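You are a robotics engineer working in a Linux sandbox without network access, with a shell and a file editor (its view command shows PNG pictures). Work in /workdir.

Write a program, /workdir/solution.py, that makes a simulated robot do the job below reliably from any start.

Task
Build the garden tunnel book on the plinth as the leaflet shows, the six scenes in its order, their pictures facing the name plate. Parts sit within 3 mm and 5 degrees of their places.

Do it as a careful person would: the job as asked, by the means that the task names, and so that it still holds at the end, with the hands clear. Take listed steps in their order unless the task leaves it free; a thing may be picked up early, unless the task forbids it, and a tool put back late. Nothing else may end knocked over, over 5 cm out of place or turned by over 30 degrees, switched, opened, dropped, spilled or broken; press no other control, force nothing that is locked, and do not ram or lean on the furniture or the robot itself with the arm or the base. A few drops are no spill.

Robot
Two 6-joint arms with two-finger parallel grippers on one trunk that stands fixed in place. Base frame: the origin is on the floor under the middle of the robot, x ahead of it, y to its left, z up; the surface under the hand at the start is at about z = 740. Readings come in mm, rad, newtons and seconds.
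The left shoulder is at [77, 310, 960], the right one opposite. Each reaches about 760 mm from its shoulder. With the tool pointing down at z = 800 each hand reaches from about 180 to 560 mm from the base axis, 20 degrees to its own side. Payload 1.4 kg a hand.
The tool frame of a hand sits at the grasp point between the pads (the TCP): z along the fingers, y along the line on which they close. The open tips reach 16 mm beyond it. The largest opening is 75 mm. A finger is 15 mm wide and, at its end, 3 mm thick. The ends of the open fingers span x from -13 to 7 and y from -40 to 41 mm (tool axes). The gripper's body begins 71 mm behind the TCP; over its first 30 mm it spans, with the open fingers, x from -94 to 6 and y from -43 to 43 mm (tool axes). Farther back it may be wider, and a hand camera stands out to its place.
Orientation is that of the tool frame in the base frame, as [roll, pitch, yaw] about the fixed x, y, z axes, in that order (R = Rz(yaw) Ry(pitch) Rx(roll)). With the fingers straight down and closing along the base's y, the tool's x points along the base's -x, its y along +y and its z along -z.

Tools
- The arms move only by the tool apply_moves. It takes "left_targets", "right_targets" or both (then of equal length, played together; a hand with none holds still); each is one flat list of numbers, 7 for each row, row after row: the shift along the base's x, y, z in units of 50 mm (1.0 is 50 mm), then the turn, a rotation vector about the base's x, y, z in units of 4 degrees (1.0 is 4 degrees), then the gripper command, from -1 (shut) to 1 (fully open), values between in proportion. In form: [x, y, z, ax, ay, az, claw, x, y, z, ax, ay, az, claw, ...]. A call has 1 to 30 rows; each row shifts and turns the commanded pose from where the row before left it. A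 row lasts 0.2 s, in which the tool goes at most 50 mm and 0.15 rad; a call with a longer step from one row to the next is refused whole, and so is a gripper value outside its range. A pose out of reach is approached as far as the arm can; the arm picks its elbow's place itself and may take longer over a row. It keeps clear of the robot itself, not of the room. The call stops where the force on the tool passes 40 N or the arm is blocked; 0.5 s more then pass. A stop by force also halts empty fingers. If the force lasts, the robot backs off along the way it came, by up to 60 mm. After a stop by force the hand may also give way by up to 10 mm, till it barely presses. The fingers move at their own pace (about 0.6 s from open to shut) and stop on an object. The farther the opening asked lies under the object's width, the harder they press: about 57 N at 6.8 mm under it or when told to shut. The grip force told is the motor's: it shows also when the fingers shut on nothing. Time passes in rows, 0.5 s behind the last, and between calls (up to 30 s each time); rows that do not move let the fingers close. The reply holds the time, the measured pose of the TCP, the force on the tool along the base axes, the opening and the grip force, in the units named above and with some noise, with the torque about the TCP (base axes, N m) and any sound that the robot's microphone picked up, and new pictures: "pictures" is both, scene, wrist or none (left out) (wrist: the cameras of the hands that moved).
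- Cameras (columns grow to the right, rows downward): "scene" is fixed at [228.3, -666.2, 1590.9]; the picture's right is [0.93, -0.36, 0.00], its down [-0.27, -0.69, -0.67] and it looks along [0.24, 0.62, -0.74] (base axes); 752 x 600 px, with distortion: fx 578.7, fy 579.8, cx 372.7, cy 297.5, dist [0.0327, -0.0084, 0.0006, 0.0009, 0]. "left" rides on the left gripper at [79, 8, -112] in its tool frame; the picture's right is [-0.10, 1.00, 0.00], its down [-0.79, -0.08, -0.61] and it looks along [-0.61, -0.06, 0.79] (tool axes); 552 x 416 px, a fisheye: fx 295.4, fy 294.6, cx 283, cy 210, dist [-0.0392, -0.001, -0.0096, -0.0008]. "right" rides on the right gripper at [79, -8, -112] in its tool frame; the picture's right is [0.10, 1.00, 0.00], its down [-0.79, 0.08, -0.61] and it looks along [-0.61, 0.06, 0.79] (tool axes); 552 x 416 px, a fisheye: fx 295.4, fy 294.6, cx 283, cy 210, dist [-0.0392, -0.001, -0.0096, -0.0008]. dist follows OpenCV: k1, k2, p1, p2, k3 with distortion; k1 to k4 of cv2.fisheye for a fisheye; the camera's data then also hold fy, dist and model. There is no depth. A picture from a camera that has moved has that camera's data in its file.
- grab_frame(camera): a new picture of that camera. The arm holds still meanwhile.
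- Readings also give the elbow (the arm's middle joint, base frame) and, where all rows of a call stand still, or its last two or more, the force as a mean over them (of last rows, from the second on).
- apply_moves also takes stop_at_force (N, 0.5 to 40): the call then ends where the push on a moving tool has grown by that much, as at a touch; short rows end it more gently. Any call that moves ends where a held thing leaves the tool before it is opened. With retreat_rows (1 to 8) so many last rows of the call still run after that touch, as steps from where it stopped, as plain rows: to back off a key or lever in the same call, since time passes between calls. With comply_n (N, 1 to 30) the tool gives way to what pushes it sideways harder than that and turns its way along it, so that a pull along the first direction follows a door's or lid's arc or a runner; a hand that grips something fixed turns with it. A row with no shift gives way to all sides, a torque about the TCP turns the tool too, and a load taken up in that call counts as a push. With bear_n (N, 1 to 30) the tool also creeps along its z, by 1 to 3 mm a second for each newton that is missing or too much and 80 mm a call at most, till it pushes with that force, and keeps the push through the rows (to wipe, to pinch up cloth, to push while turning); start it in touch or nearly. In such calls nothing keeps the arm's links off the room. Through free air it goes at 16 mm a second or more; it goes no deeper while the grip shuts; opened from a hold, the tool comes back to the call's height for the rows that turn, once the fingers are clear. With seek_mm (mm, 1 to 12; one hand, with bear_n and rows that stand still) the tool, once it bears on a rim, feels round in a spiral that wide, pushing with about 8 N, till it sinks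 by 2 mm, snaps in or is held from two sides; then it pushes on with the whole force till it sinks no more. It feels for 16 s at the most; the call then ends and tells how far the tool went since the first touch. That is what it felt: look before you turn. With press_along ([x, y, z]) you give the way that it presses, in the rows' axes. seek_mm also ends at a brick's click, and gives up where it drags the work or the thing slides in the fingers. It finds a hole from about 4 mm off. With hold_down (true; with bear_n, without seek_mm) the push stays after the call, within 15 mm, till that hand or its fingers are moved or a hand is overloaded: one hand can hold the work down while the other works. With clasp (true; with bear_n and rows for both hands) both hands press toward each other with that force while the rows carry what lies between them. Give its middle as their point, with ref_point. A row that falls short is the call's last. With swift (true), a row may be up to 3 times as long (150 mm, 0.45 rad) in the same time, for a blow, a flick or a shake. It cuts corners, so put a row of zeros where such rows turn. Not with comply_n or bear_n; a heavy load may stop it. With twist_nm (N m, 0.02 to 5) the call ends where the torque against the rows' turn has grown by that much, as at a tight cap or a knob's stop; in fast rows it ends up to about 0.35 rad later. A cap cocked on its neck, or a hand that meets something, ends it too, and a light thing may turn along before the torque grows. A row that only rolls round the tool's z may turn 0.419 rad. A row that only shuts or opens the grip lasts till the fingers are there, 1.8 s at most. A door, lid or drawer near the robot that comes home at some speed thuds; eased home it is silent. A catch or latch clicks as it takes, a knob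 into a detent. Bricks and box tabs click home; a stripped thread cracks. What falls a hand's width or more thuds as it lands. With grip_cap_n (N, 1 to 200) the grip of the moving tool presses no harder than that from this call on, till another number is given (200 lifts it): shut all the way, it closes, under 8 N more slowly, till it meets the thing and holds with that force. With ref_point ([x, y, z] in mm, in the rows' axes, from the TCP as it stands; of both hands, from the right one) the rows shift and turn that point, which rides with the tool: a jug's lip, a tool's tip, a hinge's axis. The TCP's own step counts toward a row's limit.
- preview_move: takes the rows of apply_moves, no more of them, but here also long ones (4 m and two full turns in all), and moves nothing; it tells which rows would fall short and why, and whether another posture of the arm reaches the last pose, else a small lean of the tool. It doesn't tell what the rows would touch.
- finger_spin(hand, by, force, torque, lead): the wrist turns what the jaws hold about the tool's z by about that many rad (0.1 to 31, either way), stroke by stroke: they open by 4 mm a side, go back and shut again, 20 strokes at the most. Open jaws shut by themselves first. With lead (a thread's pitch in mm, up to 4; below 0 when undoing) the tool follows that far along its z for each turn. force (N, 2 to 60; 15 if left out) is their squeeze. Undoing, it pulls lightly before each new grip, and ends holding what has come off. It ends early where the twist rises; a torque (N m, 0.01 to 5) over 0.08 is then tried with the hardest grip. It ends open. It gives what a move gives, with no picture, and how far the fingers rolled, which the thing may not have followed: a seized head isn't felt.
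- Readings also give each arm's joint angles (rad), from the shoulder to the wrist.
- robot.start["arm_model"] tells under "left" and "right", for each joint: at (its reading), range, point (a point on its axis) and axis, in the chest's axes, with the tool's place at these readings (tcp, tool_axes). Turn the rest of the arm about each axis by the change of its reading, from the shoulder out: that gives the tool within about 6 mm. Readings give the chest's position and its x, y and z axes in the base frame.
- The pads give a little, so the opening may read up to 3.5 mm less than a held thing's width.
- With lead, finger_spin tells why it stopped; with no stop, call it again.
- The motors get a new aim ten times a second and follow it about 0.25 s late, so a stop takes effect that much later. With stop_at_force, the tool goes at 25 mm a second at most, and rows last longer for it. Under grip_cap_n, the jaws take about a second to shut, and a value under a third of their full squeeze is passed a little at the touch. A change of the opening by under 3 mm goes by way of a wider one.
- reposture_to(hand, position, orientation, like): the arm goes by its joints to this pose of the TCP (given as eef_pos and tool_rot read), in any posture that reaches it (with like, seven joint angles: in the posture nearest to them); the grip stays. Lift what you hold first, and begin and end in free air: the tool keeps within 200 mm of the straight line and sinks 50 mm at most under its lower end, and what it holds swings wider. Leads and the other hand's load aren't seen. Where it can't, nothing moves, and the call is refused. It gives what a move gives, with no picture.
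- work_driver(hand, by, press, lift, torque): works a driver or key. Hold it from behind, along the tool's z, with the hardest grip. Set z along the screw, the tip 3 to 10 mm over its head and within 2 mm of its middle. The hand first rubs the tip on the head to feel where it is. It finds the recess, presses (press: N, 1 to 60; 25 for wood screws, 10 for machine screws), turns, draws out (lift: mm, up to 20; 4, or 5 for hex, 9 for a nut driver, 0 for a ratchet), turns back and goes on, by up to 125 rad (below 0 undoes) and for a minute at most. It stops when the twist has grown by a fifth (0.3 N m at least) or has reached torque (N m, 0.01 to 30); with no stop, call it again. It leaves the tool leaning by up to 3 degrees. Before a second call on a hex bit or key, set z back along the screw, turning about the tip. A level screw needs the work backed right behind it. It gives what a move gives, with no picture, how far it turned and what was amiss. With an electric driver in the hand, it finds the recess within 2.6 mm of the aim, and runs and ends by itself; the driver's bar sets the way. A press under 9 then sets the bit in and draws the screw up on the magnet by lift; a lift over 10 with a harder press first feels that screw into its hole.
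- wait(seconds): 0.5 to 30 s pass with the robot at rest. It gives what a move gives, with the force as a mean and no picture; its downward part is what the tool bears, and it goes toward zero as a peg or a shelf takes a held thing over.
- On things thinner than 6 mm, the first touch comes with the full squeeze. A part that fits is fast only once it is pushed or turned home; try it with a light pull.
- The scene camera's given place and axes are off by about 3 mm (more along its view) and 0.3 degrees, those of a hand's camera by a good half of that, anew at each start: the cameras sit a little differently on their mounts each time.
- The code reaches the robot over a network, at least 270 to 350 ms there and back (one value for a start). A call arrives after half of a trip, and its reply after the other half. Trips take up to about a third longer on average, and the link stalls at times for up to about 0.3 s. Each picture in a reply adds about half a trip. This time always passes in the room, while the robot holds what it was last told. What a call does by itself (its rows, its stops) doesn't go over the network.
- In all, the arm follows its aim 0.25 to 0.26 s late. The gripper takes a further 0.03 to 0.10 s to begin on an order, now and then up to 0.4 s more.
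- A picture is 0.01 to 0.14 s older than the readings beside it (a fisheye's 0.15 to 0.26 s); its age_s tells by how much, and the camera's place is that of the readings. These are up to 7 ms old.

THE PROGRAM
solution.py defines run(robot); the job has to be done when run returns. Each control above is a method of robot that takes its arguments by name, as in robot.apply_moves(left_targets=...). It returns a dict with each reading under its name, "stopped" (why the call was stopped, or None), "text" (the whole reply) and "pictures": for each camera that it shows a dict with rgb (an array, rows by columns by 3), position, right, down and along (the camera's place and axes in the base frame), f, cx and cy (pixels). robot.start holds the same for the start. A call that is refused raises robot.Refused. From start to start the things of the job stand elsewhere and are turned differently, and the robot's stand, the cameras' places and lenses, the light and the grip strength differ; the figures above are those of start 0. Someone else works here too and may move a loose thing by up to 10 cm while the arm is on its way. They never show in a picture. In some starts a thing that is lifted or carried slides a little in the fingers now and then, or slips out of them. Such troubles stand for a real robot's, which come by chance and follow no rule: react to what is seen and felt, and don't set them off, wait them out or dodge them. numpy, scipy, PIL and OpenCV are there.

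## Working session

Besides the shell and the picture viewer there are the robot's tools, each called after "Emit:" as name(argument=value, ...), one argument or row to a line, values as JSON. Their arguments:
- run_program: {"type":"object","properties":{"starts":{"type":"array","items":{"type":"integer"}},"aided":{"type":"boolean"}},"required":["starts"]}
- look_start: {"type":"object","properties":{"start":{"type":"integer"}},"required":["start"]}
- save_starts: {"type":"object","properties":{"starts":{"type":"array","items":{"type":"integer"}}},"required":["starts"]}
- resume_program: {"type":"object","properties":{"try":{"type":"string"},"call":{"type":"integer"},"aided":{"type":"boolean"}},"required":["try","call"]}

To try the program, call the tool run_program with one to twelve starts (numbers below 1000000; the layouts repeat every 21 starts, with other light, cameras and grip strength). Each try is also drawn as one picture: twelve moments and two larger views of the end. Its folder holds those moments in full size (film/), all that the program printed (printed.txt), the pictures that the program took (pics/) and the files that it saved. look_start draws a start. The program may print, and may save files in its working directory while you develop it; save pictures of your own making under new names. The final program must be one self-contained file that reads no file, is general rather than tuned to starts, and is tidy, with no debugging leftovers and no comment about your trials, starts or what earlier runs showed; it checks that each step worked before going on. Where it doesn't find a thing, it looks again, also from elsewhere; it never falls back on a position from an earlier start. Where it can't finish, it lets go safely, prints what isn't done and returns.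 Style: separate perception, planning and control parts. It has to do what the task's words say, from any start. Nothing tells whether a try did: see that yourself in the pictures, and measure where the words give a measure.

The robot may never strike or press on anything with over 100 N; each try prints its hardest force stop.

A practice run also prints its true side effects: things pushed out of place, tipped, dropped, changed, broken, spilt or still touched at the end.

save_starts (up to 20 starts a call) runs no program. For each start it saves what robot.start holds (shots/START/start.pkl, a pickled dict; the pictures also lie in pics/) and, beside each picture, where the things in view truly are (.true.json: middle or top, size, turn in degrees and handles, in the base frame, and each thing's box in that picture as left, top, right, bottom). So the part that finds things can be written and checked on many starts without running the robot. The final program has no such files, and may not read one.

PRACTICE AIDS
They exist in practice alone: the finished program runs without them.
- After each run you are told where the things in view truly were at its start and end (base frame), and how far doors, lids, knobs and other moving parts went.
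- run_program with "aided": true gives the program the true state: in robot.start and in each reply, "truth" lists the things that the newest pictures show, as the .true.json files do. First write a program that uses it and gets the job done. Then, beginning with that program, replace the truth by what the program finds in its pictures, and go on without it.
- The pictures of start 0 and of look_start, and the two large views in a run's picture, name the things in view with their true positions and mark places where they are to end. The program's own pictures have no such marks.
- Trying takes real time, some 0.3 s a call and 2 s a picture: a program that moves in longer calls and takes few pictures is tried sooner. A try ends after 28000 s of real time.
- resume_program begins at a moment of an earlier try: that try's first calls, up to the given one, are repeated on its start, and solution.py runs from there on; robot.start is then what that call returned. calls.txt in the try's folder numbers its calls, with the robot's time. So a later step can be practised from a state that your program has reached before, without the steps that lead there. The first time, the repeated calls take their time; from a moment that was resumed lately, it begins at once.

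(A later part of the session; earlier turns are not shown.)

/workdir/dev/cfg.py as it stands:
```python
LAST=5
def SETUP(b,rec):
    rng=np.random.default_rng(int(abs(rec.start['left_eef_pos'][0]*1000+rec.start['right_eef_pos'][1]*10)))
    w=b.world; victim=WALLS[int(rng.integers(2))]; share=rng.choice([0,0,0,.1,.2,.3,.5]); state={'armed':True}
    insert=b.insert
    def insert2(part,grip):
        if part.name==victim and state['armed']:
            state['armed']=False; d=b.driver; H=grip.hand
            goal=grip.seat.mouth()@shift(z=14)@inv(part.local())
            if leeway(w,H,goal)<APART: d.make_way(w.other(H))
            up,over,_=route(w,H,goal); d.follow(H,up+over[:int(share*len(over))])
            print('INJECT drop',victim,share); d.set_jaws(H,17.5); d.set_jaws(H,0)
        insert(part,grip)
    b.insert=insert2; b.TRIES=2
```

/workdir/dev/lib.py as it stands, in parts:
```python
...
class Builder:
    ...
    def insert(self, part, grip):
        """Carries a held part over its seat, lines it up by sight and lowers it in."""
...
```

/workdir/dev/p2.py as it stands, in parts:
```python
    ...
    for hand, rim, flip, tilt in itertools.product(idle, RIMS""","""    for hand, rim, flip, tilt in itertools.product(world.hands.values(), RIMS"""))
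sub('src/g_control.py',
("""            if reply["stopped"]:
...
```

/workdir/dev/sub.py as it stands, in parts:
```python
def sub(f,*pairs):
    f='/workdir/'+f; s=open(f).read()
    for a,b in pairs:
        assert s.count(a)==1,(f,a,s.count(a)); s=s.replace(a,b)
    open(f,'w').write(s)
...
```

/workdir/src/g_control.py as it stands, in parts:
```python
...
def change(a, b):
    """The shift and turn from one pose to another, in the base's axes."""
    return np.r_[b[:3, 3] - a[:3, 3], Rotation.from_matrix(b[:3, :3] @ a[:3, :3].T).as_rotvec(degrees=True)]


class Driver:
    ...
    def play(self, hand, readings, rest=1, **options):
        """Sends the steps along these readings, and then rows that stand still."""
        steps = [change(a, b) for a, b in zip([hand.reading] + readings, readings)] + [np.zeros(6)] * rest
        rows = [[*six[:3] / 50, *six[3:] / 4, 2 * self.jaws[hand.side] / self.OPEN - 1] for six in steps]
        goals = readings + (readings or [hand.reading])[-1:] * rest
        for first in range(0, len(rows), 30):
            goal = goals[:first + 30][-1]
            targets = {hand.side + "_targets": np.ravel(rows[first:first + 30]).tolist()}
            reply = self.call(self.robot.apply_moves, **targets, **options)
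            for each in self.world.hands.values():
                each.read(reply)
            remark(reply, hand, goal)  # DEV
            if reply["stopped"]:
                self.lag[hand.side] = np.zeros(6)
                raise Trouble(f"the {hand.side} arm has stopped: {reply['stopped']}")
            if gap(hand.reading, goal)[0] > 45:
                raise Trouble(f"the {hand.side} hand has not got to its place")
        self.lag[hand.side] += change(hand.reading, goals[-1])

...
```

Emit:
run_program(
  starts=[80,81,82,83,84,85,87,88,89,90,91,92],
)

```text
start 80: the program crashed; ended at 46 s after 14 calls; force stops 0; side effects: none; picture: runs/018_start80/film.png
truly, at the start (base frame, mm): weighted plinth middle [427.0, -78.0, 753.0], turned 155.0 degrees; grooved wall middle [569.0, 329.0, 799.0], turned -110.0 degrees; grooved wall middle [550.0, 277.0, 799.0], turned -110.0 degrees; blue sky scene middle [574.0, 145.0, 786.0], turned -110.0 degrees; yellow cottage scene middle [491.0, 175.0, 786.0], turned -110.0 degrees; green fence scene middle [450.0, 190.0, 786.0], turned -110.0 degrees; purple vine scene middle [487.0, -254.0, 786.0], turned -86.0 degrees; pink blossom scene middle [532.0, 160.0, 786.0], turned -110.0 degrees; cream arch scene middle [553.0, -249.0, 786.0], turned -86.0 degrees; pergola roof middle [421.0, -357.0, 757.0], turned -83.0 degrees; gold crest middle [609.0, -375.0, 772.0], turned -86.0 degrees; board for walls and scenes middle [534.0, 234.0, 751.0], turned -110.0 degrees; board for roof and scenes middle [539.0, -322.0, 750.0], turned -86.0 degrees
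truly, at the end (base frame, mm): weighted plinth middle [427.0, -78.0, 753.0], turned 155.0 degrees; grooved wall middle [569.0, 329.0, 799.0], turned -110.0 degrees; grooved wall middle [550.0, 277.0, 799.0], turned -110.0 degrees; blue sky scene middle [574.0, 145.0, 786.0], turned -110.0 degrees; yellow cottage scene middle [491.0, 175.0, 786.0], turned -110.0 degrees; green fence scene middle [450.0, 190.0, 786.0], turned -110.0 degrees; purple vine scene middle [487.0, -254.0, 786.0], turned -86.0 degrees; pink blossom scene middle [532.0, 160.0, 786.0], turned -110.0 degrees; cream arch scene middle [553.0, -249.0, 786.0], turned -86.0 degrees; pergola roof middle [421.0, -357.0, 757.0], turned -83.0 degrees; gold crest middle [609.0, -375.0, 772.0], turned -86.0 degrees; board for roof and scenes middle [539.0, -322.0, 750.0], turned -86.0 degrees; board for walls and scenes middle [534.0, 234.0, 751.0], turned -110.0 degrees
Traceback (most recent call last):
  File "solution.py", line 1893, in run
    b.attempt(task)
    ~~~~~~~~~^^^^^^
  File "solution.py", line 1398, in attempt
    return task()
  File "solution.py", line 1583, in bring_plinth
    self.drag(path)
    ~~~~~~~~~^^^^^^
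  File "solution.py", line 1593, in drag
    self.seize(self.plinth, grip, 200)
    ~~~~~~~~~~^^^^^^^^^^^^^^^^^^^^^^^^
  File "solution.py", line 1520, in seize
    driver.travel(hand, rungs(3 + RUNG)[0], handle.opening)
    ~~~~~~~~~~~~~^^^^^^^^^^^^^^^^^^^^^^^^^^^^^^^^^^^^^^^^^^
  File "solution.py", line 1353, in travel
    self.follow(hand, path.pop(0))
    ~~~~~~~~~~~^^^^^^^^^^^^^^^^^^^
  File "solution.py", line 1314, in follow
    self.play(hand, rows[1:], rest=0)
    ~~~~~~~~~^^^^^^^^^^^^^^^^^^^^^^^^
  File "solution.py", line 1296, in play
    self.lag[hand.side] += change(hand.reading, goals[-1])
                                                ~~~~~^^^^
IndexError: list index out of range

start 81: the program crashed; ended at 42 s after 13 calls; force stops 0; side effects: none; picture: runs/018_start81/film.png
truly, at the start (base frame, mm): weighted plinth middle [491.0, -69.0, 753.0], turned 10.0 degrees; grooved wall middle [560.0, 333.0, 799.0], turned -98.0 degrees; grooved wall middle [552.0, 278.0, 799.0], turned -98.0 degrees; blue sky scene middle [603.0, 153.0, 786.0], turned -98.0 degrees; yellow cottage scene middle [516.0, 166.0, 786.0], turned -98.0 degrees; green fence scene middle [472.0, 172.0, 786.0], turned -98.0 degrees; purple vine scene middle [510.0, -246.0, 786.0], turned -89.0 degrees; pink blossom scene middle [559.0, 160.0, 786.0], turned -98.0 degrees; cream arch scene middle [576.0, -244.0, 786.0], turned -89.0 degrees; pergola roof middle [471.0, -445.0, 760.0], turned 140.0 degrees; gold crest middle [626.0, -373.0, 772.0], turned -89.0 degrees; board for roof and scenes middle [558.0, -316.0, 750.0], turned -89.0 degrees; board for walls and scenes middle [545.0, 232.0, 751.0], turned -98.0 degrees
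truly, at the end (base frame, mm): weighted plinth middle [491.0, -69.0, 753.0], turned 10.0 degrees; grooved wall middle [560.0, 333.0, 799.0], turned -98.0 degrees; grooved wall middle [552.0, 278.0, 799.0], turned -98.0 degrees; blue sky scene middle [603.0, 153.0, 786.0], turned -98.0 degrees; yellow cottage scene middle [516.0, 166.0, 786.0], turned -98.0 degrees; green fence scene middle [472.0, 172.0, 786.0], turned -98.0 degrees; purple vine scene middle [510.0, -246.0, 786.0], turned -89.0 degrees; pink blossom scene middle [559.0, 160.0, 786.0], turned -98.0 degrees; cream arch scene middle [576.0, -244.0, 786.0], turned -89.0 degrees; pergola roof middle [471.0, -445.0, 760.0], turned 140.0 degrees; gold crest middle [626.0, -373.0, 772.0], turned -89.0 degrees; board for roof and scenes middle [558.0, -316.0, 750.0], turned -89.0 degrees; board for walls and scenes middle [545.0, 232.0, 751.0], turned -98.0 degrees; tunnel book leaflet middle [788.0, -35.0, 873.0], turned -88.0 degrees
Traceback (most recent call last):
  File "solution.py", line 1893, in run
    b.attempt(task)
    ~~~~~~~~~^^^^^^
  File "solution.py", line 1398, in attempt
    return task()
  File "solution.py", line 1583, in bring_plinth
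    self.drag(path)
    ~~~~~~~~~^^^^^^
  File "solution.py", line 1593, in drag
    self.seize(self.plinth, grip, 200)
    ~~~~~~~~~~^^^^^^^^^^^^^^^^^^^^^^^^
  File "solution.py", line 1520, in seize
    driver.travel(hand, rungs(3 + RUNG)[0], handle.opening)
    ~~~~~~~~~~~~~^^^^^^^^^^^^^^^^^^^^^^^^^^^^^^^^^^^^^^^^^^
  File "solution.py", line 1353, in travel
    self.follow(hand, path.pop(0))
    ~~~~~~~~~~~^^^^^^^^^^^^^^^^^^^
  File "solution.py", line 1314, in follow
    self.play(hand, rows[1:], rest=0)
    ~~~~~~~~~^^^^^^^^^^^^^^^^^^^^^^^^
  File "solution.py", line 1296, in play
    self.lag[hand.side] += change(hand.reading, goals[-1])
                                                ~~~~~^^^^
IndexError: list index out of range

start 82: the program crashed; ended at 43 s after 14 calls; force stops 0; side effects: none; picture: runs/018_start82/film.png
truly, at the start (base frame, mm): weighted plinth middle [425.0, 47.0, 753.0], turned 93.0 degrees; grooved wall middle [530.0, 439.0, 799.0], turned -88.0 degrees; grooved wall middle [532.0, 384.0, 799.0], turned -88.0 degrees; blue sky scene middle [604.0, 270.0, 786.0], turned -88.0 degrees; yellow cottage scene middle [516.0, 267.0, 786.0], turned -88.0 degrees; green fence scene middle [472.0, 266.0, 786.0], turned -88.0 degrees; purple vine scene middle [496.0, -162.0, 786.0], turned -93.0 degrees; pink blossom scene middle [560.0, 269.0, 786.0], turned -88.0 degrees; cream arch scene middle [562.0, -165.0, 786.0], turned -93.0 degrees; pergola roof middle [450.0, -340.0, 760.0], turned -104.0 degrees; gold crest middle [602.0, -297.0, 772.0], turned -93.0 degrees; board for roof and scenes middle [539.0, -236.0, 750.0], turned -93.0 degrees; board for walls and scenes middle [534.0, 338.0, 751.0],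 turned -88.0 degrees
truly, at the end (base frame, mm): weighted plinth middle [425.0, 47.0, 753.0], turned 93.0 degrees; grooved wall middle [530.0, 439.0, 799.0], turned -88.0 degrees; grooved wall middle [532.0, 384.0, 799.0], turned -88.0 degrees; blue sky scene middle [604.0, 270.0, 786.0], turned -88.0 degrees; yellow cottage scene middle [516.0, 267.0, 786.0], turned -88.0 degrees; green fence scene middle [472.0, 266.0, 786.0], turned -88.0 degrees; purple vine scene middle [496.0, -162.0, 786.0], turned -93.0 degrees; pink blossom scene middle [560.0, 269.0, 786.0], turned -88.0 degrees; cream arch scene middle [562.0, -165.0, 786.0], turned -93.0 degrees; pergola roof middle [450.0, -340.0, 760.0], turned -104.0 degrees; gold crest middle [602.0, -297.0, 772.0], turned -93.0 degrees; board for walls and scenes middle [534.0, 338.0, 751.0], turned -88.0 degrees; board for roof and scenes middle [539.0, -236.0, 750.0], turned -93.0 degrees
Traceback (most recent call last):
  File "solution.py", line 1893, in run
    b.attempt(task)
    ~~~~~~~~~^^^^^^
  File "solution.py", line 1398, in attempt
    return task()
  File "solution.py", line 1583, in bring_plinth
    self.drag(path)
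    ~~~~~~~~~^^^^^^
  File "solution.py", line 1593, in drag
    self.seize(self.plinth, grip, 200)
    ~~~~~~~~~~^^^^^^^^^^^^^^^^^^^^^^^^
  File "solution.py", line 1520, in seize
    driver.travel(hand, rungs(3 + RUNG)[0], handle.opening)
    ~~~~~~~~~~~~~^^^^^^^^^^^^^^^^^^^^^^^^^^^^^^^^^^^^^^^^^^
  File "solution.py", line 1353, in travel
    self.follow(hand, path.pop(0))
    ~~~~~~~~~~~^^^^^^^^^^^^^^^^^^^
  File "solution.py", line 1314, in follow
    self.play(hand, rows[1:], rest=0)
    ~~~~~~~~~^^^^^^^^^^^^^^^^^^^^^^^^
  File "solution.py", line 1296, in play
    self.lag[hand.side] += change(hand.reading, goals[-1])
                                                ~~~~~^^^^
IndexError: list index out of range

start 83: the program crashed; ended at 44 s after 14 calls; force stops 0; side effects: none; picture: runs/018_start83/film.png
truly, at the start (base frame, mm): weighted plinth middle [334.0, -34.0, 753.0], turned -81.0 degrees; grooved wall middle [546.0, 309.0, 799.0], turned -95.0 degrees; grooved wall middle [541.0, 254.0, 799.0], turned -95.0 degrees; blue sky scene middle [599.0, 132.0, 786.0], turned -95.0 degrees; yellow cottage scene middle [512.0, 140.0, 786.0], turned -95.0 degrees; green fence scene middle [468.0, 144.0, 786.0], turned -95.0 degrees; purple vine scene middle [492.0, -235.0, 786.0], turned -88.0 degrees; pink blossom scene middle [555.0, 136.0, 786.0], turned -95.0 degrees; cream arch scene middle [558.0, -233.0, 786.0], turned -88.0 degrees; pergola roof middle [398.0, -228.0, 757.0], turned 68.0 degrees; gold crest middle [609.0, -361.0, 772.0], turned -88.0 degrees; board for walls and scenes middle [537.0, 208.0, 751.0], turned -95.0 degrees; board for roof and scenes middle [541.0, -305.0, 750.0], turned -88.0 degrees
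truly, at the end (base frame, mm): weighted plinth middle [334.0, -34.0, 753.0], turned -81.0 degrees; grooved wall middle [546.0, 309.0, 799.0], turned -95.0 degrees; grooved wall middle [541.0, 254.0, 799.0], turned -95.0 degrees; blue sky scene middle [599.0, 132.0, 786.0], turned -95.0 degrees; yellow cottage scene middle [512.0, 140.0, 786.0], turned -95.0 degrees; green fence scene middle [468.0, 144.0, 786.0], turned -95.0 degrees; purple vine scene middle [492.0, -235.0, 786.0], turned -88.0 degrees; pink blossom scene middle [555.0, 136.0, 786.0], turned -95.0 degrees; cream arch scene middle [558.0, -233.0, 786.0], turned -88.0 degrees; pergola roof middle [398.0, -228.0, 757.0], turned 68.0 degrees; gold crest middle [609.0, -361.0, 772.0], turned -88.0 degrees; board for roof and scenes middle [541.0, -305.0, 750.0], turned -88.0 degrees; board for walls and scenes middle [537.0, 208.0, 751.0], turned -95.0 degrees
Traceback (most recent call last):
  File "solution.py", line 1893, in run
    b.attempt(task)
    ~~~~~~~~~^^^^^^
  File "solution.py", line 1398, in attempt
    return task()
  File "solution.py", line 1583, in bring_plinth
    self.drag(path)
    ~~~~~~~~~^^^^^^
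  File "solution.py", line 1593, in drag
    self.seize(self.plinth, grip, 200)
    ~~~~~~~~~~^^^^^^^^^^^^^^^^^^^^^^^^
  File "solution.py", line 1520, in seize
    driver.travel(hand, rungs(3 + RUNG)[0], handle.opening)
    ~~~~~~~~~~~~~^^^^^^^^^^^^^^^^^^^^^^^^^^^^^^^^^^^^^^^^^^
  File "solution.py", line 1353, in travel
    self.follow(hand, path.pop(0))
    ~~~~~~~~~~~^^^^^^^^^^^^^^^^^^^
  File "solution.py", line 1314, in follow
    self.play(hand, rows[1:], rest=0)
    ~~~~~~~~~^^^^^^^^^^^^^^^^^^^^^^^^
  File "solution.py", line 1296, in play
    self.lag[hand.side] += change(hand.reading, goals[-1])
                                                ~~~~~^^^^
IndexError: list index out of range

start 84: the program crashed; ended at 43 s after 14 calls; force stops 0; side effects: none; picture: runs/018_start84/film.png
truly, at the start (base frame, mm): weighted plinth middle [371.0, -4.0, 753.0], turned 120.0 degrees; grooved wall middle [535.0, 379.0, 799.0], turned -90.0 degrees; grooved wall middle [535.0, 324.0, 799.0], turned -90.0 degrees; blue sky scene middle [604.0, 207.0, 786.0], turned -90.0 degrees; yellow cottage scene middle [516.0, 208.0, 786.0], turned -90.0 degrees; green fence scene middle [472.0, 208.0, 786.0], turned -90.0 degrees; purple vine scene middle [481.0, -215.0, 786.0], turned -77.0 degrees; pink blossom scene middle [560.0, 208.0, 786.0], turned -90.0 degrees; cream arch scene middle [545.0, -200.0, 786.0], turned -77.0 degrees; pergola roof middle [468.0, -382.0, 760.0], turned 116.0 degrees; gold crest middle [620.0, -315.0, 772.0], turned -77.0 degrees; board for walls and scenes middle [535.0, 278.0, 751.0], turned -90.0 degrees; board for roof and scenes middle [542.0, -274.0, 750.0], turned -77.0 degrees
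truly, at the end (base frame, mm): weighted plinth middle [371.0, -4.0, 753.0], turned 120.0 degrees; grooved wall middle [535.0, 379.0, 799.0], turned -90.0 degrees; grooved wall middle [535.0, 324.0, 799.0], turned -90.0 degrees; blue sky scene middle [604.0, 207.0, 786.0], turned -90.0 degrees; yellow cottage scene middle [516.0, 208.0, 786.0], turned -90.0 degrees; green fence scene middle [472.0, 208.0, 786.0], turned -90.0 degrees; purple vine scene middle [481.0, -215.0, 786.0], turned -77.0 degrees; pink blossom scene middle [560.0, 208.0, 786.0], turned -90.0 degrees; cream arch scene middle [545.0, -200.0, 786.0], turned -77.0 degrees; pergola roof middle [468.0, -382.0, 760.0], turned 116.0 degrees; gold crest middle [620.0, -315.0, 772.0], turned -77.0 degrees; board for walls and scenes middle [535.0, 278.0, 751.0], turned -90.0 degrees; board for roof and scenes middle [542.0, -274.0, 750.0], turned -77.0 degrees
Traceback (most recent call last):
  File "solution.py", line 1893, in run
    b.attempt(task)
    ~~~~~~~~~^^^^^^
  File "solution.py", line 1398, in attempt
    return task()
  File "solution.py", line 1583, in bring_plinth
    self.drag(path)
    ~~~~~~~~~^^^^^^
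  File "solution.py", line 1593, in drag
    self.seize(self.plinth, grip, 200)
    ~~~~~~~~~~^^^^^^^^^^^^^^^^^^^^^^^^
  File "solution.py", line 1520, in seize
    driver.travel(hand, rungs(3 + RUNG)[0], handle.opening)
    ~~~~~~~~~~~~~^^^^^^^^^^^^^^^^^^^^^^^^^^^^^^^^^^^^^^^^^^
  File "solution.py", line 1353, in travel
    self.follow(hand, path.pop(0))
    ~~~~~~~~~~~^^^^^^^^^^^^^^^^^^^
  File "solution.py", line 1314, in follow
    self.play(hand, rows[1:], rest=0)
    ~~~~~~~~~^^^^^^^^^^^^^^^^^^^^^^^^
  File "solution.py", line 1296, in play
    self.lag[hand.side] += change(hand.reading, goals[-1])
                                                ~~~~~^^^^
IndexError: list index out of range

start 85: the program crashed; ended at 43 s after 14 calls; force stops 0; side effects: none; picture: runs/018_start85/film.png
truly, at the start (base frame, mm): weighted plinth middle [354.0, 89.0, 753.0], turned -104.0 degrees; grooved wall middle [543.0, 489.0, 799.0], turned -92.0 degrees; grooved wall middle [541.0, 434.0, 799.0], turned -92.0 degrees; blue sky scene middle [604.0, 315.0, 786.0], turned -92.0 degrees; yellow cottage scene middle [516.0, 319.0, 786.0], turned -92.0 degrees; green fence scene middle [472.0, 320.0, 786.0], turned -92.0 degrees; purple vine scene middle [489.0, -94.0, 786.0], turned -92.0 degrees; pink blossom scene middle [560.0, 317.0, 786.0], turned -92.0 degrees; cream arch scene middle [555.0, -97.0, 786.0], turned -92.0 degrees; pergola roof middle [457.0, -283.0, 760.0], turned -147.0 degrees; gold crest middle [597.0, -228.0, 772.0], turned -92.0 degrees; board for walls and scenes middle [539.0, 388.0, 751.0], turned -92.0 degrees; board for roof and scenes middle [533.0, -168.0, 750.0], turned -92.0 degrees
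truly, at the end (base frame, mm): weighted plinth middle [354.0, 89.0, 753.0], turned -104.0 degrees; grooved wall middle [543.0, 489.0, 799.0], turned -92.0 degrees; grooved wall middle [541.0, 434.0, 799.0], turned -92.0 degrees; blue sky scene middle [604.0, 315.0, 786.0], turned -92.0 degrees; yellow cottage scene middle [516.0, 319.0, 786.0], turned -92.0 degrees; green fence scene middle [472.0, 320.0, 786.0], turned -92.0 degrees; purple vine scene middle [489.0, -94.0, 786.0], turned -92.0 degrees; pink blossom scene middle [560.0, 317.0, 786.0], turned -92.0 degrees; cream arch scene middle [555.0, -97.0, 786.0], turned -92.0 degrees; pergola roof middle [457.0, -283.0, 760.0], turned -147.0 degrees; gold crest middle [597.0, -228.0, 772.0], turned -92.0 degrees; board for walls and scenes middle [539.0, 388.0, 751.0], turned -92.0 degrees; board for roof and scenes middle [533.0, -168.0, 750.0], turned -92.0 degrees
Traceback (most recent call last):
  File "solution.py", line 1893, in run
    b.attempt(task)
    ~~~~~~~~~^^^^^^
  File "solution.py", line 1398, in attempt
    return task()
  File "solution.py", line 1583, in bring_plinth
    self.drag(path)
    ~~~~~~~~~^^^^^^
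  File "solution.py", line 1593, in drag
    self.seize(self.plinth, grip, 200)
    ~~~~~~~~~~^^^^^^^^^^^^^^^^^^^^^^^^
  File "solution.py", line 1520, in seize
    driver.travel(hand, rungs(3 + RUNG)[0], handle.opening)
    ~~~~~~~~~~~~~^^^^^^^^^^^^^^^^^^^^^^^^^^^^^^^^^^^^^^^^^^
  File "solution.py", line 1353, in travel
    self.follow(hand, path.pop(0))
    ~~~~~~~~~~~^^^^^^^^^^^^^^^^^^^
  File "solution.py", line 1314, in follow
    self.play(hand, rows[1:], rest=0)
    ~~~~~~~~~^^^^^^^^^^^^^^^^^^^^^^^^
  File "solution.py", line 1296, in play
    self.lag[hand.side] += change(hand.reading, goals[-1])
                                                ~~~~~^^^^
IndexError: list index out of range

start 87: the program crashed; ended at 38 s after 13 calls; force stops 0; side effects: none; picture: runs/018_start87/film.png
truly, at the start (base frame, mm): weighted plinth middle [546.0, -31.0, 753.0], turned 95.0 degrees; grooved wall middle [536.0, 365.0, 799.0], turned -95.0 degrees; grooved wall middle [532.0, 310.0, 799.0], turned -95.0 degrees; blue sky scene middle [590.0, 188.0, 786.0], turned -95.0 degrees; yellow cottage scene middle [503.0, 195.0, 786.0], turned -95.0 degrees; green fence scene middle [459.0, 199.0, 786.0], turned -95.0 degrees; purple vine scene middle [484.0, -198.0, 786.0], turned -90.0 degrees; pink blossom scene middle [546.0, 192.0, 786.0], turned -95.0 degrees; cream arch scene middle [550.0, -198.0, 786.0], turned -90.0 degrees; pergola roof middle [512.0, -375.0, 760.0], turned 83.0 degrees; gold crest middle [596.0, -328.0, 772.0], turned -90.0 degrees; board for roof and scenes middle [530.0, -270.0, 750.0], turned -90.0 degrees; board for walls and scenes middle [528.0, 264.0, 751.0], turned -95.0 degrees
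truly, at the end (base frame, mm): weighted plinth middle [546.0, -31.0, 753.0], turned 95.0 degrees; grooved wall middle [536.0, 365.0, 799.0], turned -95.0 degrees; grooved wall middle [532.0, 310.0, 799.0], turned -95.0 degrees; blue sky scene middle [590.0, 188.0, 786.0], turned -95.0 degrees; yellow cottage scene middle [503.0, 195.0, 786.0], turned -95.0 degrees; green fence scene middle [459.0, 199.0, 786.0], turned -95.0 degrees; purple vine scene middle [484.0, -198.0, 786.0], turned -90.0 degrees; pink blossom scene middle [546.0, 192.0, 786.0], turned -95.0 degrees; cream arch scene middle [550.0, -198.0, 786.0], turned -90.0 degrees; pergola roof middle [512.0, -375.0, 760.0], turned 83.0 degrees; gold crest middle [596.0, -328.0, 772.0], turned -90.0 degrees; board for roof and scenes middle [530.0, -270.0, 750.0], turned -90.0 degrees; board for walls and scenes middle [528.0, 264.0, 751.0], turned -95.0 degrees; tunnel book leaflet middle [785.0, 64.0, 873.0], turned -88.0 degrees
Traceback (most recent call last):
  File "solution.py", line 1893, in run
    b.attempt(task)
    ~~~~~~~~~^^^^^^
  File "solution.py", line 1398, in attempt
    return task()
  File "solution.py", line 1583, in bring_plinth
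    self.drag(path)
    ~~~~~~~~~^^^^^^
  File "solution.py", line 1593, in drag
    self.seize(self.plinth, grip, 200)
    ~~~~~~~~~~^^^^^^^^^^^^^^^^^^^^^^^^
  File "solution.py", line 1520, in seize
    driver.travel(hand, rungs(3 + RUNG)[0], handle.opening)
    ~~~~~~~~~~~~~^^^^^^^^^^^^^^^^^^^^^^^^^^^^^^^^^^^^^^^^^^
  File "solution.py", line 1353, in travel
    self.follow(hand, path.pop(0))
    ~~~~~~~~~~~^^^^^^^^^^^^^^^^^^^
  File "solution.py", line 1314, in follow
    self.play(hand, rows[1:], rest=0)
    ~~~~~~~~~^^^^^^^^^^^^^^^^^^^^^^^^
  File "solution.py", line 1296, in play
    self.lag[hand.side] += change(hand.reading, goals[-1])
                                                ~~~~~^^^^
IndexError: list index out of range

start 88: the program crashed; ended at 42 s after 14 calls; force stops 0; side effects: none; picture: runs/018_start88/film.png
truly, at the start (base frame, mm): weighted plinth middle [455.0, 12.0, 753.0], turned 131.0 degrees; grooved wall middle [549.0, 375.0, 799.0], turned -94.0 degrees; grooved wall middle [545.0, 320.0, 799.0], turned -94.0 degrees; blue sky scene middle [605.0, 199.0, 786.0], turned -94.0 degrees; yellow cottage scene middle [517.0, 205.0, 786.0], turned -94.0 degrees; green fence scene middle [473.0, 208.0, 786.0], turned -94.0 degrees; purple vine scene middle [480.0, -209.0, 786.0], turned -82.0 degrees; pink blossom scene middle [561.0, 202.0, 786.0], turned -94.0 degrees; cream arch scene middle [545.0, -199.0, 786.0], turned -82.0 degrees; pergola roof middle [462.0, -389.0, 760.0], turned -146.0 degrees; gold crest middle [610.0, -321.0, 772.0], turned -82.0 degrees; board for walls and scenes middle [542.0, 274.0, 751.0], turned -94.0 degrees; board for roof and scenes middle [536.0, -273.0, 750.0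], turned -82.0 degrees
truly, at the end (base frame, mm): weighted plinth middle [455.0, 12.0, 753.0], turned 131.0 degrees; grooved wall middle [549.0, 375.0, 799.0], turned -94.0 degrees; grooved wall middle [545.0, 320.0, 799.0], turned -94.0 degrees; blue sky scene middle [605.0, 199.0, 786.0], turned -94.0 degrees; yellow cottage scene middle [517.0, 205.0, 786.0], turned -94.0 degrees; green fence scene middle [473.0, 208.0, 786.0], turned -94.0 degrees; purple vine scene middle [480.0, -209.0, 786.0], turned -82.0 degrees; pink blossom scene middle [561.0, 202.0, 786.0], turned -94.0 degrees; cream arch scene middle [545.0, -199.0, 786.0], turned -82.0 degrees; pergola roof middle [462.0, -389.0, 760.0], turned -146.0 degrees; gold crest middle [610.0, -321.0, 772.0], turned -82.0 degrees; board for roof and scenes middle [536.0, -273.0, 750.0], turned -82.0 degrees; board for walls and scenes middle [542.0, 274.0, 751.0], turned -94.0 degrees
Traceback (most recent call last):
  File "solution.py", line 1893, in run
    b.attempt(task)
    ~~~~~~~~~^^^^^^
  File "solution.py", line 1398, in attempt
    return task()
  File "solution.py", line 1583, in bring_plinth
    self.drag(path)
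    ~~~~~~~~~^^^^^^
  File "solution.py", line 1593, in drag
    self.seize(self.plinth, grip, 200)
    ~~~~~~~~~~^^^^^^^^^^^^^^^^^^^^^^^^
  File "solution.py", line 1520, in seize
    driver.travel(hand, rungs(3 + RUNG)[0], handle.opening)
    ~~~~~~~~~~~~~^^^^^^^^^^^^^^^^^^^^^^^^^^^^^^^^^^^^^^^^^^
  File "solution.py", line 1353, in travel
    self.follow(hand, path.pop(0))
    ~~~~~~~~~~~^^^^^^^^^^^^^^^^^^^
  File "solution.py", line 1314, in follow
    self.play(hand, rows[1:], rest=0)
    ~~~~~~~~~^^^^^^^^^^^^^^^^^^^^^^^^
  File "solution.py", line 1296, in play
    self.lag[hand.side] += change(hand.reading, goals[-1])
                                                ~~~~~^^^^
IndexError: list index out of range

start 89: the program crashed; ended at 44 s after 14 calls; force stops 0; side effects: none; picture: runs/018_start89/film.png
truly, at the start (base frame, mm): weighted plinth middle [456.0, 110.0, 753.0], turned -162.0 degrees; grooved wall middle [536.0, 460.0, 799.0], turned -94.0 degrees; grooved wall middle [533.0, 405.0, 799.0], turned -94.0 degrees; blue sky scene middle [593.0, 285.0, 786.0], turned -94.0 degrees; yellow cottage scene middle [505.0, 291.0, 786.0], turned -94.0 degrees; green fence scene middle [461.0, 293.0, 786.0], turned -94.0 degrees; purple vine scene middle [506.0, -111.0, 786.0], turned -88.0 degrees; pink blossom scene middle [549.0, 288.0, 786.0], turned -94.0 degrees; cream arch scene middle [572.0, -108.0, 786.0], turned -88.0 degrees; pergola roof middle [433.0, -275.0, 758.0], turned 35.0 degrees; gold crest middle [623.0, -237.0, 772.0], turned -88.0 degrees; board for roof and scenes middle [555.0, -181.0, 750.0], turned -88.0 degrees; board for walls and scenes middle [530.0, 359.0, 751.0], turned -94.0 degrees
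truly, at the end (base frame, mm): weighted plinth middle [456.0, 110.0, 753.0], turned -162.0 degrees; grooved wall middle [536.0, 460.0, 799.0], turned -94.0 degrees; grooved wall middle [533.0, 405.0, 799.0], turned -94.0 degrees; blue sky scene middle [593.0, 285.0, 786.0], turned -94.0 degrees; yellow cottage scene middle [505.0, 291.0, 786.0], turned -94.0 degrees; green fence scene middle [461.0, 293.0, 786.0], turned -94.0 degrees; purple vine scene middle [506.0, -111.0, 786.0], turned -88.0 degrees; pink blossom scene middle [549.0, 288.0, 786.0], turned -94.0 degrees; cream arch scene middle [572.0, -108.0, 786.0], turned -88.0 degrees; pergola roof middle [433.0, -275.0, 758.0], turned 35.0 degrees; gold crest middle [623.0, -237.0, 772.0], turned -88.0 degrees; board for walls and scenes middle [530.0, 359.0, 751.0], turned -94.0 degrees; board for roof and scenes middle [555.0, -181.0, 750.0], turned -88.0 degrees
Traceback (most recent call last):
  File "solution.py", line 1893, in run
    b.attempt(task)
    ~~~~~~~~~^^^^^^
  File "solution.py", line 1398, in attempt
    return task()
  File "solution.py", line 1583, in bring_plinth
    self.drag(path)
    ~~~~~~~~~^^^^^^
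  File "solution.py", line 1593, in drag
    self.seize(self.plinth, grip, 200)
    ~~~~~~~~~~^^^^^^^^^^^^^^^^^^^^^^^^
  File "solution.py", line 1520, in seize
    driver.travel(hand, rungs(3 + RUNG)[0], handle.opening)
    ~~~~~~~~~~~~~^^^^^^^^^^^^^^^^^^^^^^^^^^^^^^^^^^^^^^^^^^
  File "solution.py", line 1353, in travel
    self.follow(hand, path.pop(0))
    ~~~~~~~~~~~^^^^^^^^^^^^^^^^^^^
  File "solution.py", line 1314, in follow
    self.play(hand, rows[1:], rest=0)
    ~~~~~~~~~^^^^^^^^^^^^^^^^^^^^^^^^
  File "solution.py", line 1296, in play
    self.lag[hand.side] += change(hand.reading, goals[-1])
                                                ~~~~~^^^^
IndexError: list index out of range

start 90: the program crashed; ended at 42 s after 14 calls; force stops 0; side effects: none; picture: runs/018_start90/film.png
truly, at the start (base frame, mm): weighted plinth middle [493.0, 85.0, 753.0], turned -9.0 degrees; grooved wall middle [525.0, 428.0, 799.0], turned -90.0 degrees; grooved wall middle [525.0, 373.0, 799.0], turned -90.0 degrees; blue sky scene middle [594.0, 257.0, 786.0], turned -90.0 degrees; yellow cottage scene middle [506.0, 256.0, 786.0], turned -90.0 degrees; green fence scene middle [462.0, 256.0, 786.0], turned -90.0 degrees; purple vine scene middle [492.0, -136.0, 786.0], turned -87.0 degrees; pink blossom scene middle [550.0, 257.0, 786.0], turned -90.0 degrees; cream arch scene middle [558.0, -133.0, 786.0], turned -87.0 degrees; pergola roof middle [455.0, -338.0, 760.0], turned -57.0 degrees; gold crest middle [610.0, -260.0, 772.0], turned -87.0 degrees; board for roof and scenes middle [542.0, -205.0, 750.0], turned -87.0 degrees; board for walls and scenes middle [525.0, 326.0, 751.0], turned -90.0 degrees
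truly, at the end (base frame, mm): weighted plinth middle [493.0, 85.0, 753.0], turned -9.0 degrees; grooved wall middle [525.0, 428.0, 799.0], turned -90.0 degrees; grooved wall middle [525.0, 373.0, 799.0], turned -90.0 degrees; blue sky scene middle [594.0, 257.0, 786.0], turned -90.0 degrees; yellow cottage scene middle [506.0, 256.0, 786.0], turned -90.0 degrees; green fence scene middle [462.0, 256.0, 786.0], turned -90.0 degrees; purple vine scene middle [492.0, -136.0, 786.0], turned -87.0 degrees; pink blossom scene middle [550.0, 257.0, 786.0], turned -90.0 degrees; cream arch scene middle [558.0, -133.0, 786.0], turned -87.0 degrees; pergola roof middle [455.0, -338.0, 760.0], turned -57.0 degrees; gold crest middle [610.0, -260.0, 772.0], turned -87.0 degrees; board for walls and scenes middle [525.0, 326.0, 751.0], turned -90.0 degrees; board for roof and scenes middle [542.0, -205.0, 750.0], turned -87.0 degrees
Traceback (most recent call last):
  File "solution.py", line 1893, in run
    b.attempt(task)
    ~~~~~~~~~^^^^^^
  File "solution.py", line 1398, in attempt
    return task()
  File "solution.py", line 1583, in bring_plinth
    self.drag(path)
    ~~~~~~~~~^^^^^^
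  File "solution.py", line 1593, in drag
    self.seize(self.plinth, grip, 200)
    ~~~~~~~~~~^^^^^^^^^^^^^^^^^^^^^^^^
  File "solution.py", line 1520, in seize
    driver.travel(hand, rungs(3 + RUNG)[0], handle.opening)
    ~~~~~~~~~~~~~^^^^^^^^^^^^^^^^^^^^^^^^^^^^^^^^^^^^^^^^^^
  File "solution.py", line 1353, in travel
    self.follow(hand, path.pop(0))
    ~~~~~~~~~~~^^^^^^^^^^^^^^^^^^^
  File "solution.py", line 1314, in follow
    self.play(hand, rows[1:], rest=0)
    ~~~~~~~~~^^^^^^^^^^^^^^^^^^^^^^^^
  File "solution.py", line 1296, in play
    self.lag[hand.side] += change(hand.reading, goals[-1])
                                                ~~~~~^^^^
IndexError: list index out of range

start 91: the program crashed; ended at 44 s after 14 calls; force stops 0; side effects: none; picture: runs/018_start91/film.png
truly, at the start (base frame, mm): weighted plinth middle [371.0, 36.0, 753.0], turned -5.0 degrees; grooved wall middle [525.0, 399.0, 799.0], turned -90.0 degrees; grooved wall middle [524.0, 344.0, 799.0], turned -90.0 degrees; blue sky scene middle [592.0, 227.0, 786.0], turned -90.0 degrees; yellow cottage scene middle [504.0, 228.0, 786.0], turned -90.0 degrees; green fence scene middle [460.0, 228.0, 786.0], turned -90.0 degrees; purple vine scene middle [475.0, -143.0, 786.0], turned -79.0 degrees; pink blossom scene middle [548.0, 227.0, 786.0], turned -90.0 degrees; cream arch scene middle [540.0, -130.0, 786.0], turned -79.0 degrees; pergola roof middle [515.0, -296.0, 760.0], turned 66.0 degrees; gold crest middle [611.0, -249.0, 772.0], turned -79.0 degrees; board for walls and scenes middle [524.0, 297.0, 751.0], turned -90.0 degrees; board for roof and scenes middle [535.0, -205.0, 750.0], turned -79.0 degrees
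truly, at the end (base frame, mm): weighted plinth middle [371.0, 36.0, 753.0], turned -5.0 degrees; grooved wall middle [525.0, 399.0, 799.0], turned -90.0 degrees; grooved wall middle [524.0, 344.0, 799.0], turned -90.0 degrees; blue sky scene middle [592.0, 227.0, 786.0], turned -90.0 degrees; yellow cottage scene middle [504.0, 228.0, 786.0], turned -90.0 degrees; green fence scene middle [460.0, 228.0, 786.0], turned -90.0 degrees; purple vine scene middle [475.0, -143.0, 786.0], turned -79.0 degrees; pink blossom scene middle [548.0, 227.0, 786.0], turned -90.0 degrees; cream arch scene middle [540.0, -130.0, 786.0], turned -79.0 degrees; pergola roof middle [515.0, -296.0, 760.0], turned 66.0 degrees; gold crest middle [611.0, -249.0, 772.0], turned -79.0 degrees; board for walls and scenes middle [524.0, 297.0, 751.0], turned -90.0 degrees; board for roof and scenes middle [535.0, -205.0, 750.0], turned -79.0 degrees
Traceback (most recent call last):
  File "solution.py", line 1893, in run
    b.attempt(task)
    ~~~~~~~~~^^^^^^
  File "solution.py", line 1398, in attempt
    return task()
  File "solution.py", line 1583, in bring_plinth
    self.drag(path)
    ~~~~~~~~~^^^^^^
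  File "solution.py", line 1593, in drag
    self.seize(self.plinth, grip, 200)
    ~~~~~~~~~~^^^^^^^^^^^^^^^^^^^^^^^^
  File "solution.py", line 1520, in seize
    driver.travel(hand, rungs(3 + RUNG)[0], handle.opening)
    ~~~~~~~~~~~~~^^^^^^^^^^^^^^^^^^^^^^^^^^^^^^^^^^^^^^^^^^
  File "solution.py", line 1353, in travel
    self.follow(hand, path.pop(0))
    ~~~~~~~~~~~^^^^^^^^^^^^^^^^^^^
  File "solution.py", line 1314, in follow
    self.play(hand, rows[1:], rest=0)
    ~~~~~~~~~^^^^^^^^^^^^^^^^^^^^^^^^
  File "solution.py", line 1296, in play
    self.lag[hand.side] += change(hand.reading, goals[-1])
                                                ~~~~~^^^^
IndexError: list index out of range

start 92: the program crashed; ended at 44 s after 14 calls; force stops 0; side effects: none; picture: runs/018_start92/film.png
truly, at the start (base frame, mm): weighted plinth middle [430.0, 38.0, 753.0], turned 7.0 degrees; grooved wall middle [556.0, 414.0, 799.0], turned -105.0 degrees; grooved wall middle [542.0, 361.0, 799.0], turned -105.0 degrees; blue sky scene middle [578.0, 231.0, 786.0], turned -105.0 degrees; yellow cottage scene middle [493.0, 253.0, 786.0], turned -105.0 degrees; green fence scene middle [451.0, 264.0, 786.0], turned -105.0 degrees; purple vine scene middle [515.0, -140.0, 786.0], turned -92.0 degrees; pink blossom scene middle [536.0, 242.0, 786.0], turned -105.0 degrees; cream arch scene middle [581.0, -142.0, 786.0], turned -92.0 degrees; pergola roof middle [432.0, -308.0, 757.0], turned -104.0 degrees; gold crest middle [623.0, -274.0, 772.0], turned -92.0 degrees; board for walls and scenes middle [530.0, 316.0, 751.0], turned -105.0 degrees
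truly, at the end (base frame, mm): weighted plinth middle [430.0, 38.0, 753.0], turned 7.0 degrees; grooved wall middle [556.0, 414.0, 799.0], turned -105.0 degrees; grooved wall middle [542.0, 361.0, 799.0], turned -105.0 degrees; blue sky scene middle [578.0, 231.0, 786.0], turned -105.0 degrees; yellow cottage scene middle [493.0, 253.0, 786.0], turned -105.0 degrees; green fence scene middle [451.0, 264.0, 786.0], turned -105.0 degrees; purple vine scene middle [515.0, -140.0, 786.0], turned -92.0 degrees; pink blossom scene middle [536.0, 242.0, 786.0], turned -105.0 degrees; cream arch scene middle [581.0, -142.0, 786.0], turned -92.0 degrees; pergola roof middle [432.0, -308.0, 757.0], turned -104.0 degrees; gold crest middle [623.0, -274.0, 772.0], turned -92.0 degrees; board for walls and scenes middle [530.0, 316.0, 751.0], turned -105.0 degrees; board for roof and scenes middle [559.0, -213.0, 750.0], turned -92.0 degrees
Traceback (most recent call last):
  File "solution.py", line 1893, in run
    b.attempt(task)
    ~~~~~~~~~^^^^^^
  File "solution.py", line 1398, in attempt
    return task()
  File "solution.py", line 1583, in bring_plinth
    self.drag(path)
    ~~~~~~~~~^^^^^^
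  File "solution.py", line 1593, in drag
    self.seize(self.plinth, grip, 200)
    ~~~~~~~~~~^^^^^^^^^^^^^^^^^^^^^^^^
  File "solution.py", line 1520, in seize
    driver.travel(hand, rungs(3 + RUNG)[0], handle.opening)
    ~~~~~~~~~~~~~^^^^^^^^^^^^^^^^^^^^^^^^^^^^^^^^^^^^^^^^^^
  File "solution.py", line 1353, in travel
    self.follow(hand, path.pop(0))
    ~~~~~~~~~~~^^^^^^^^^^^^^^^^^^^
  File "solution.py", line 1314, in follow
    self.play(hand, rows[1:], rest=0)
    ~~~~~~~~~^^^^^^^^^^^^^^^^^^^^^^^^
  File "solution.py", line 1296, in play
    self.lag[hand.side] += change(hand.reading, goals[-1])
                                                ~~~~~^^^^
IndexError: list index out of range
```

```bash
cd /workdir && python - <<'E'
import sys; sys.path.insert(0,'dev')
from sub import *
sub('src/g_control.py',('''        steps = [change(a, b) for a, b in zip([hand.reading] + readings, readings)] + [np.zeros(6)] * rest
''','''        goals = [hand.reading] + readings
        goals += goals[-1:] * rest
        steps = [change(a, b) for a, b in zip(goals, goals[1:])]
'''),('''        goals = readings + (readings or [hand.reading])[-1:] * rest
''',''),("goals[:first + 30][-1]","goals[min(first + 30, len(rows))]"))
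E
sed -n '/def play/,/def follow/p' src/g_control.py; python dev/build.py dev/devtools.py dev/e4.py dev/cfg.py
```

```text
    def play(self, hand, readings, rest=1, **options):
        """Sends the steps along these readings, and then rows that stand still."""
        goals = [hand.reading] + readings
        goals += goals[-1:] * rest
        steps = [change(a, b) for a, b in zip(goals, goals[1:])]
        rows = [[*six[:3] / 50, *six[3:] / 4, 2 * self.jaws[hand.side] / self.OPEN - 1] for six in steps]
        for first in range(0, len(rows), 30):
            goal = goals[min(first + 30, len(rows))]
            targets = {hand.side + "_targets": np.ravel(rows[first:first + 30]).tolist()}
            reply = self.call(self.robot.apply_moves, **targets, **options)
            for each in self.world.hands.values():
                each.read(reply)
            remark(reply, hand, goal)  # DEV
            if reply["stopped"]:
                self.lag[hand.side] = np.zeros(6)
                raise Trouble(f"the {hand.side} arm has stopped: {reply['stopped']}")
            if gap(hand.reading, goal)[0] > 45:
                raise Trouble(f"the {hand.side} hand has not got to its place")
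        self.lag[hand.side] += change(hand.reading, goals[-1])

    def follow(self, hand, *legs):
```

Emit:
run_program(
  starts=[80],
)

```text
start 80: the program ran to its end; ended at 236 s after 117 calls; force stops 0; side effects: none; picture: runs/019_start80/film.png
truly, at the start (base frame, mm): weighted plinth middle [427.0, -78.0, 753.0], turned 155.0 degrees; grooved wall middle [569.0, 329.0, 799.0], turned -110.0 degrees; grooved wall middle [550.0, 277.0, 799.0], turned -110.0 degrees; blue sky scene middle [574.0, 145.0, 786.0], turned -110.0 degrees; yellow cottage scene middle [491.0, 175.0, 786.0], turned -110.0 degrees; green fence scene middle [450.0, 190.0, 786.0], turned -110.0 degrees; purple vine scene middle [487.0, -254.0, 786.0], turned -86.0 degrees; pink blossom scene middle [532.0, 160.0, 786.0], turned -110.0 degrees; cream arch scene middle [553.0, -249.0, 786.0], turned -86.0 degrees; pergola roof middle [421.0, -357.0, 757.0], turned -83.0 degrees; gold crest middle [609.0, -375.0, 772.0], turned -86.0 degrees; board for walls and scenes middle [534.0, 234.0, 751.0], turned -110.0 degrees; board for roof and scenes middle [539.0, -322.0, 750.0], turned -86.0 degrees
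truly, at the end (base frame, mm): weighted plinth middle [330.0, 0.0, 753.0], turned 132.0 degrees; grooved wall middle [579.0, 279.0, 770.0], turned 173.0 degrees; grooved wall middle [363.0, -37.0, 802.0], turned 132.0 degrees; blue sky scene middle [574.0, 145.0, 786.0], turned -110.0 degrees; yellow cottage scene middle [491.0, 175.0, 786.0], turned -110.0 degrees; green fence scene middle [450.0, 190.0, 786.0], turned -110.0 degrees; purple vine scene middle [487.0, -254.0, 786.0], turned -86.0 degrees; pink blossom scene middle [532.0, 160.0, 786.0], turned -110.0 degrees; cream arch scene middle [553.0, -249.0, 786.0], turned -86.0 degrees; pergola roof middle [421.0, -357.0, 757.0], turned -83.0 degrees; gold crest middle [609.0, -375.0, 772.0], turned -86.0 degrees; board for roof and scenes middle [539.0, -322.0, 750.0], turned -86.0 degrees; board for walls and scenes middle [534.0, 234.0, 751.0], turned -110.0 degrees
[1/16] the plinth has been moved
[4/76] INJECT drop second wall 0.0
[4/78] the second wall has slipped out
[4/117] cannot find: second wall
[4/117] NOT DONE ['second wall', 'blue', 'yellow', 'green', 'purple', 'pink', 'cream', 'roof', 'crest']
```

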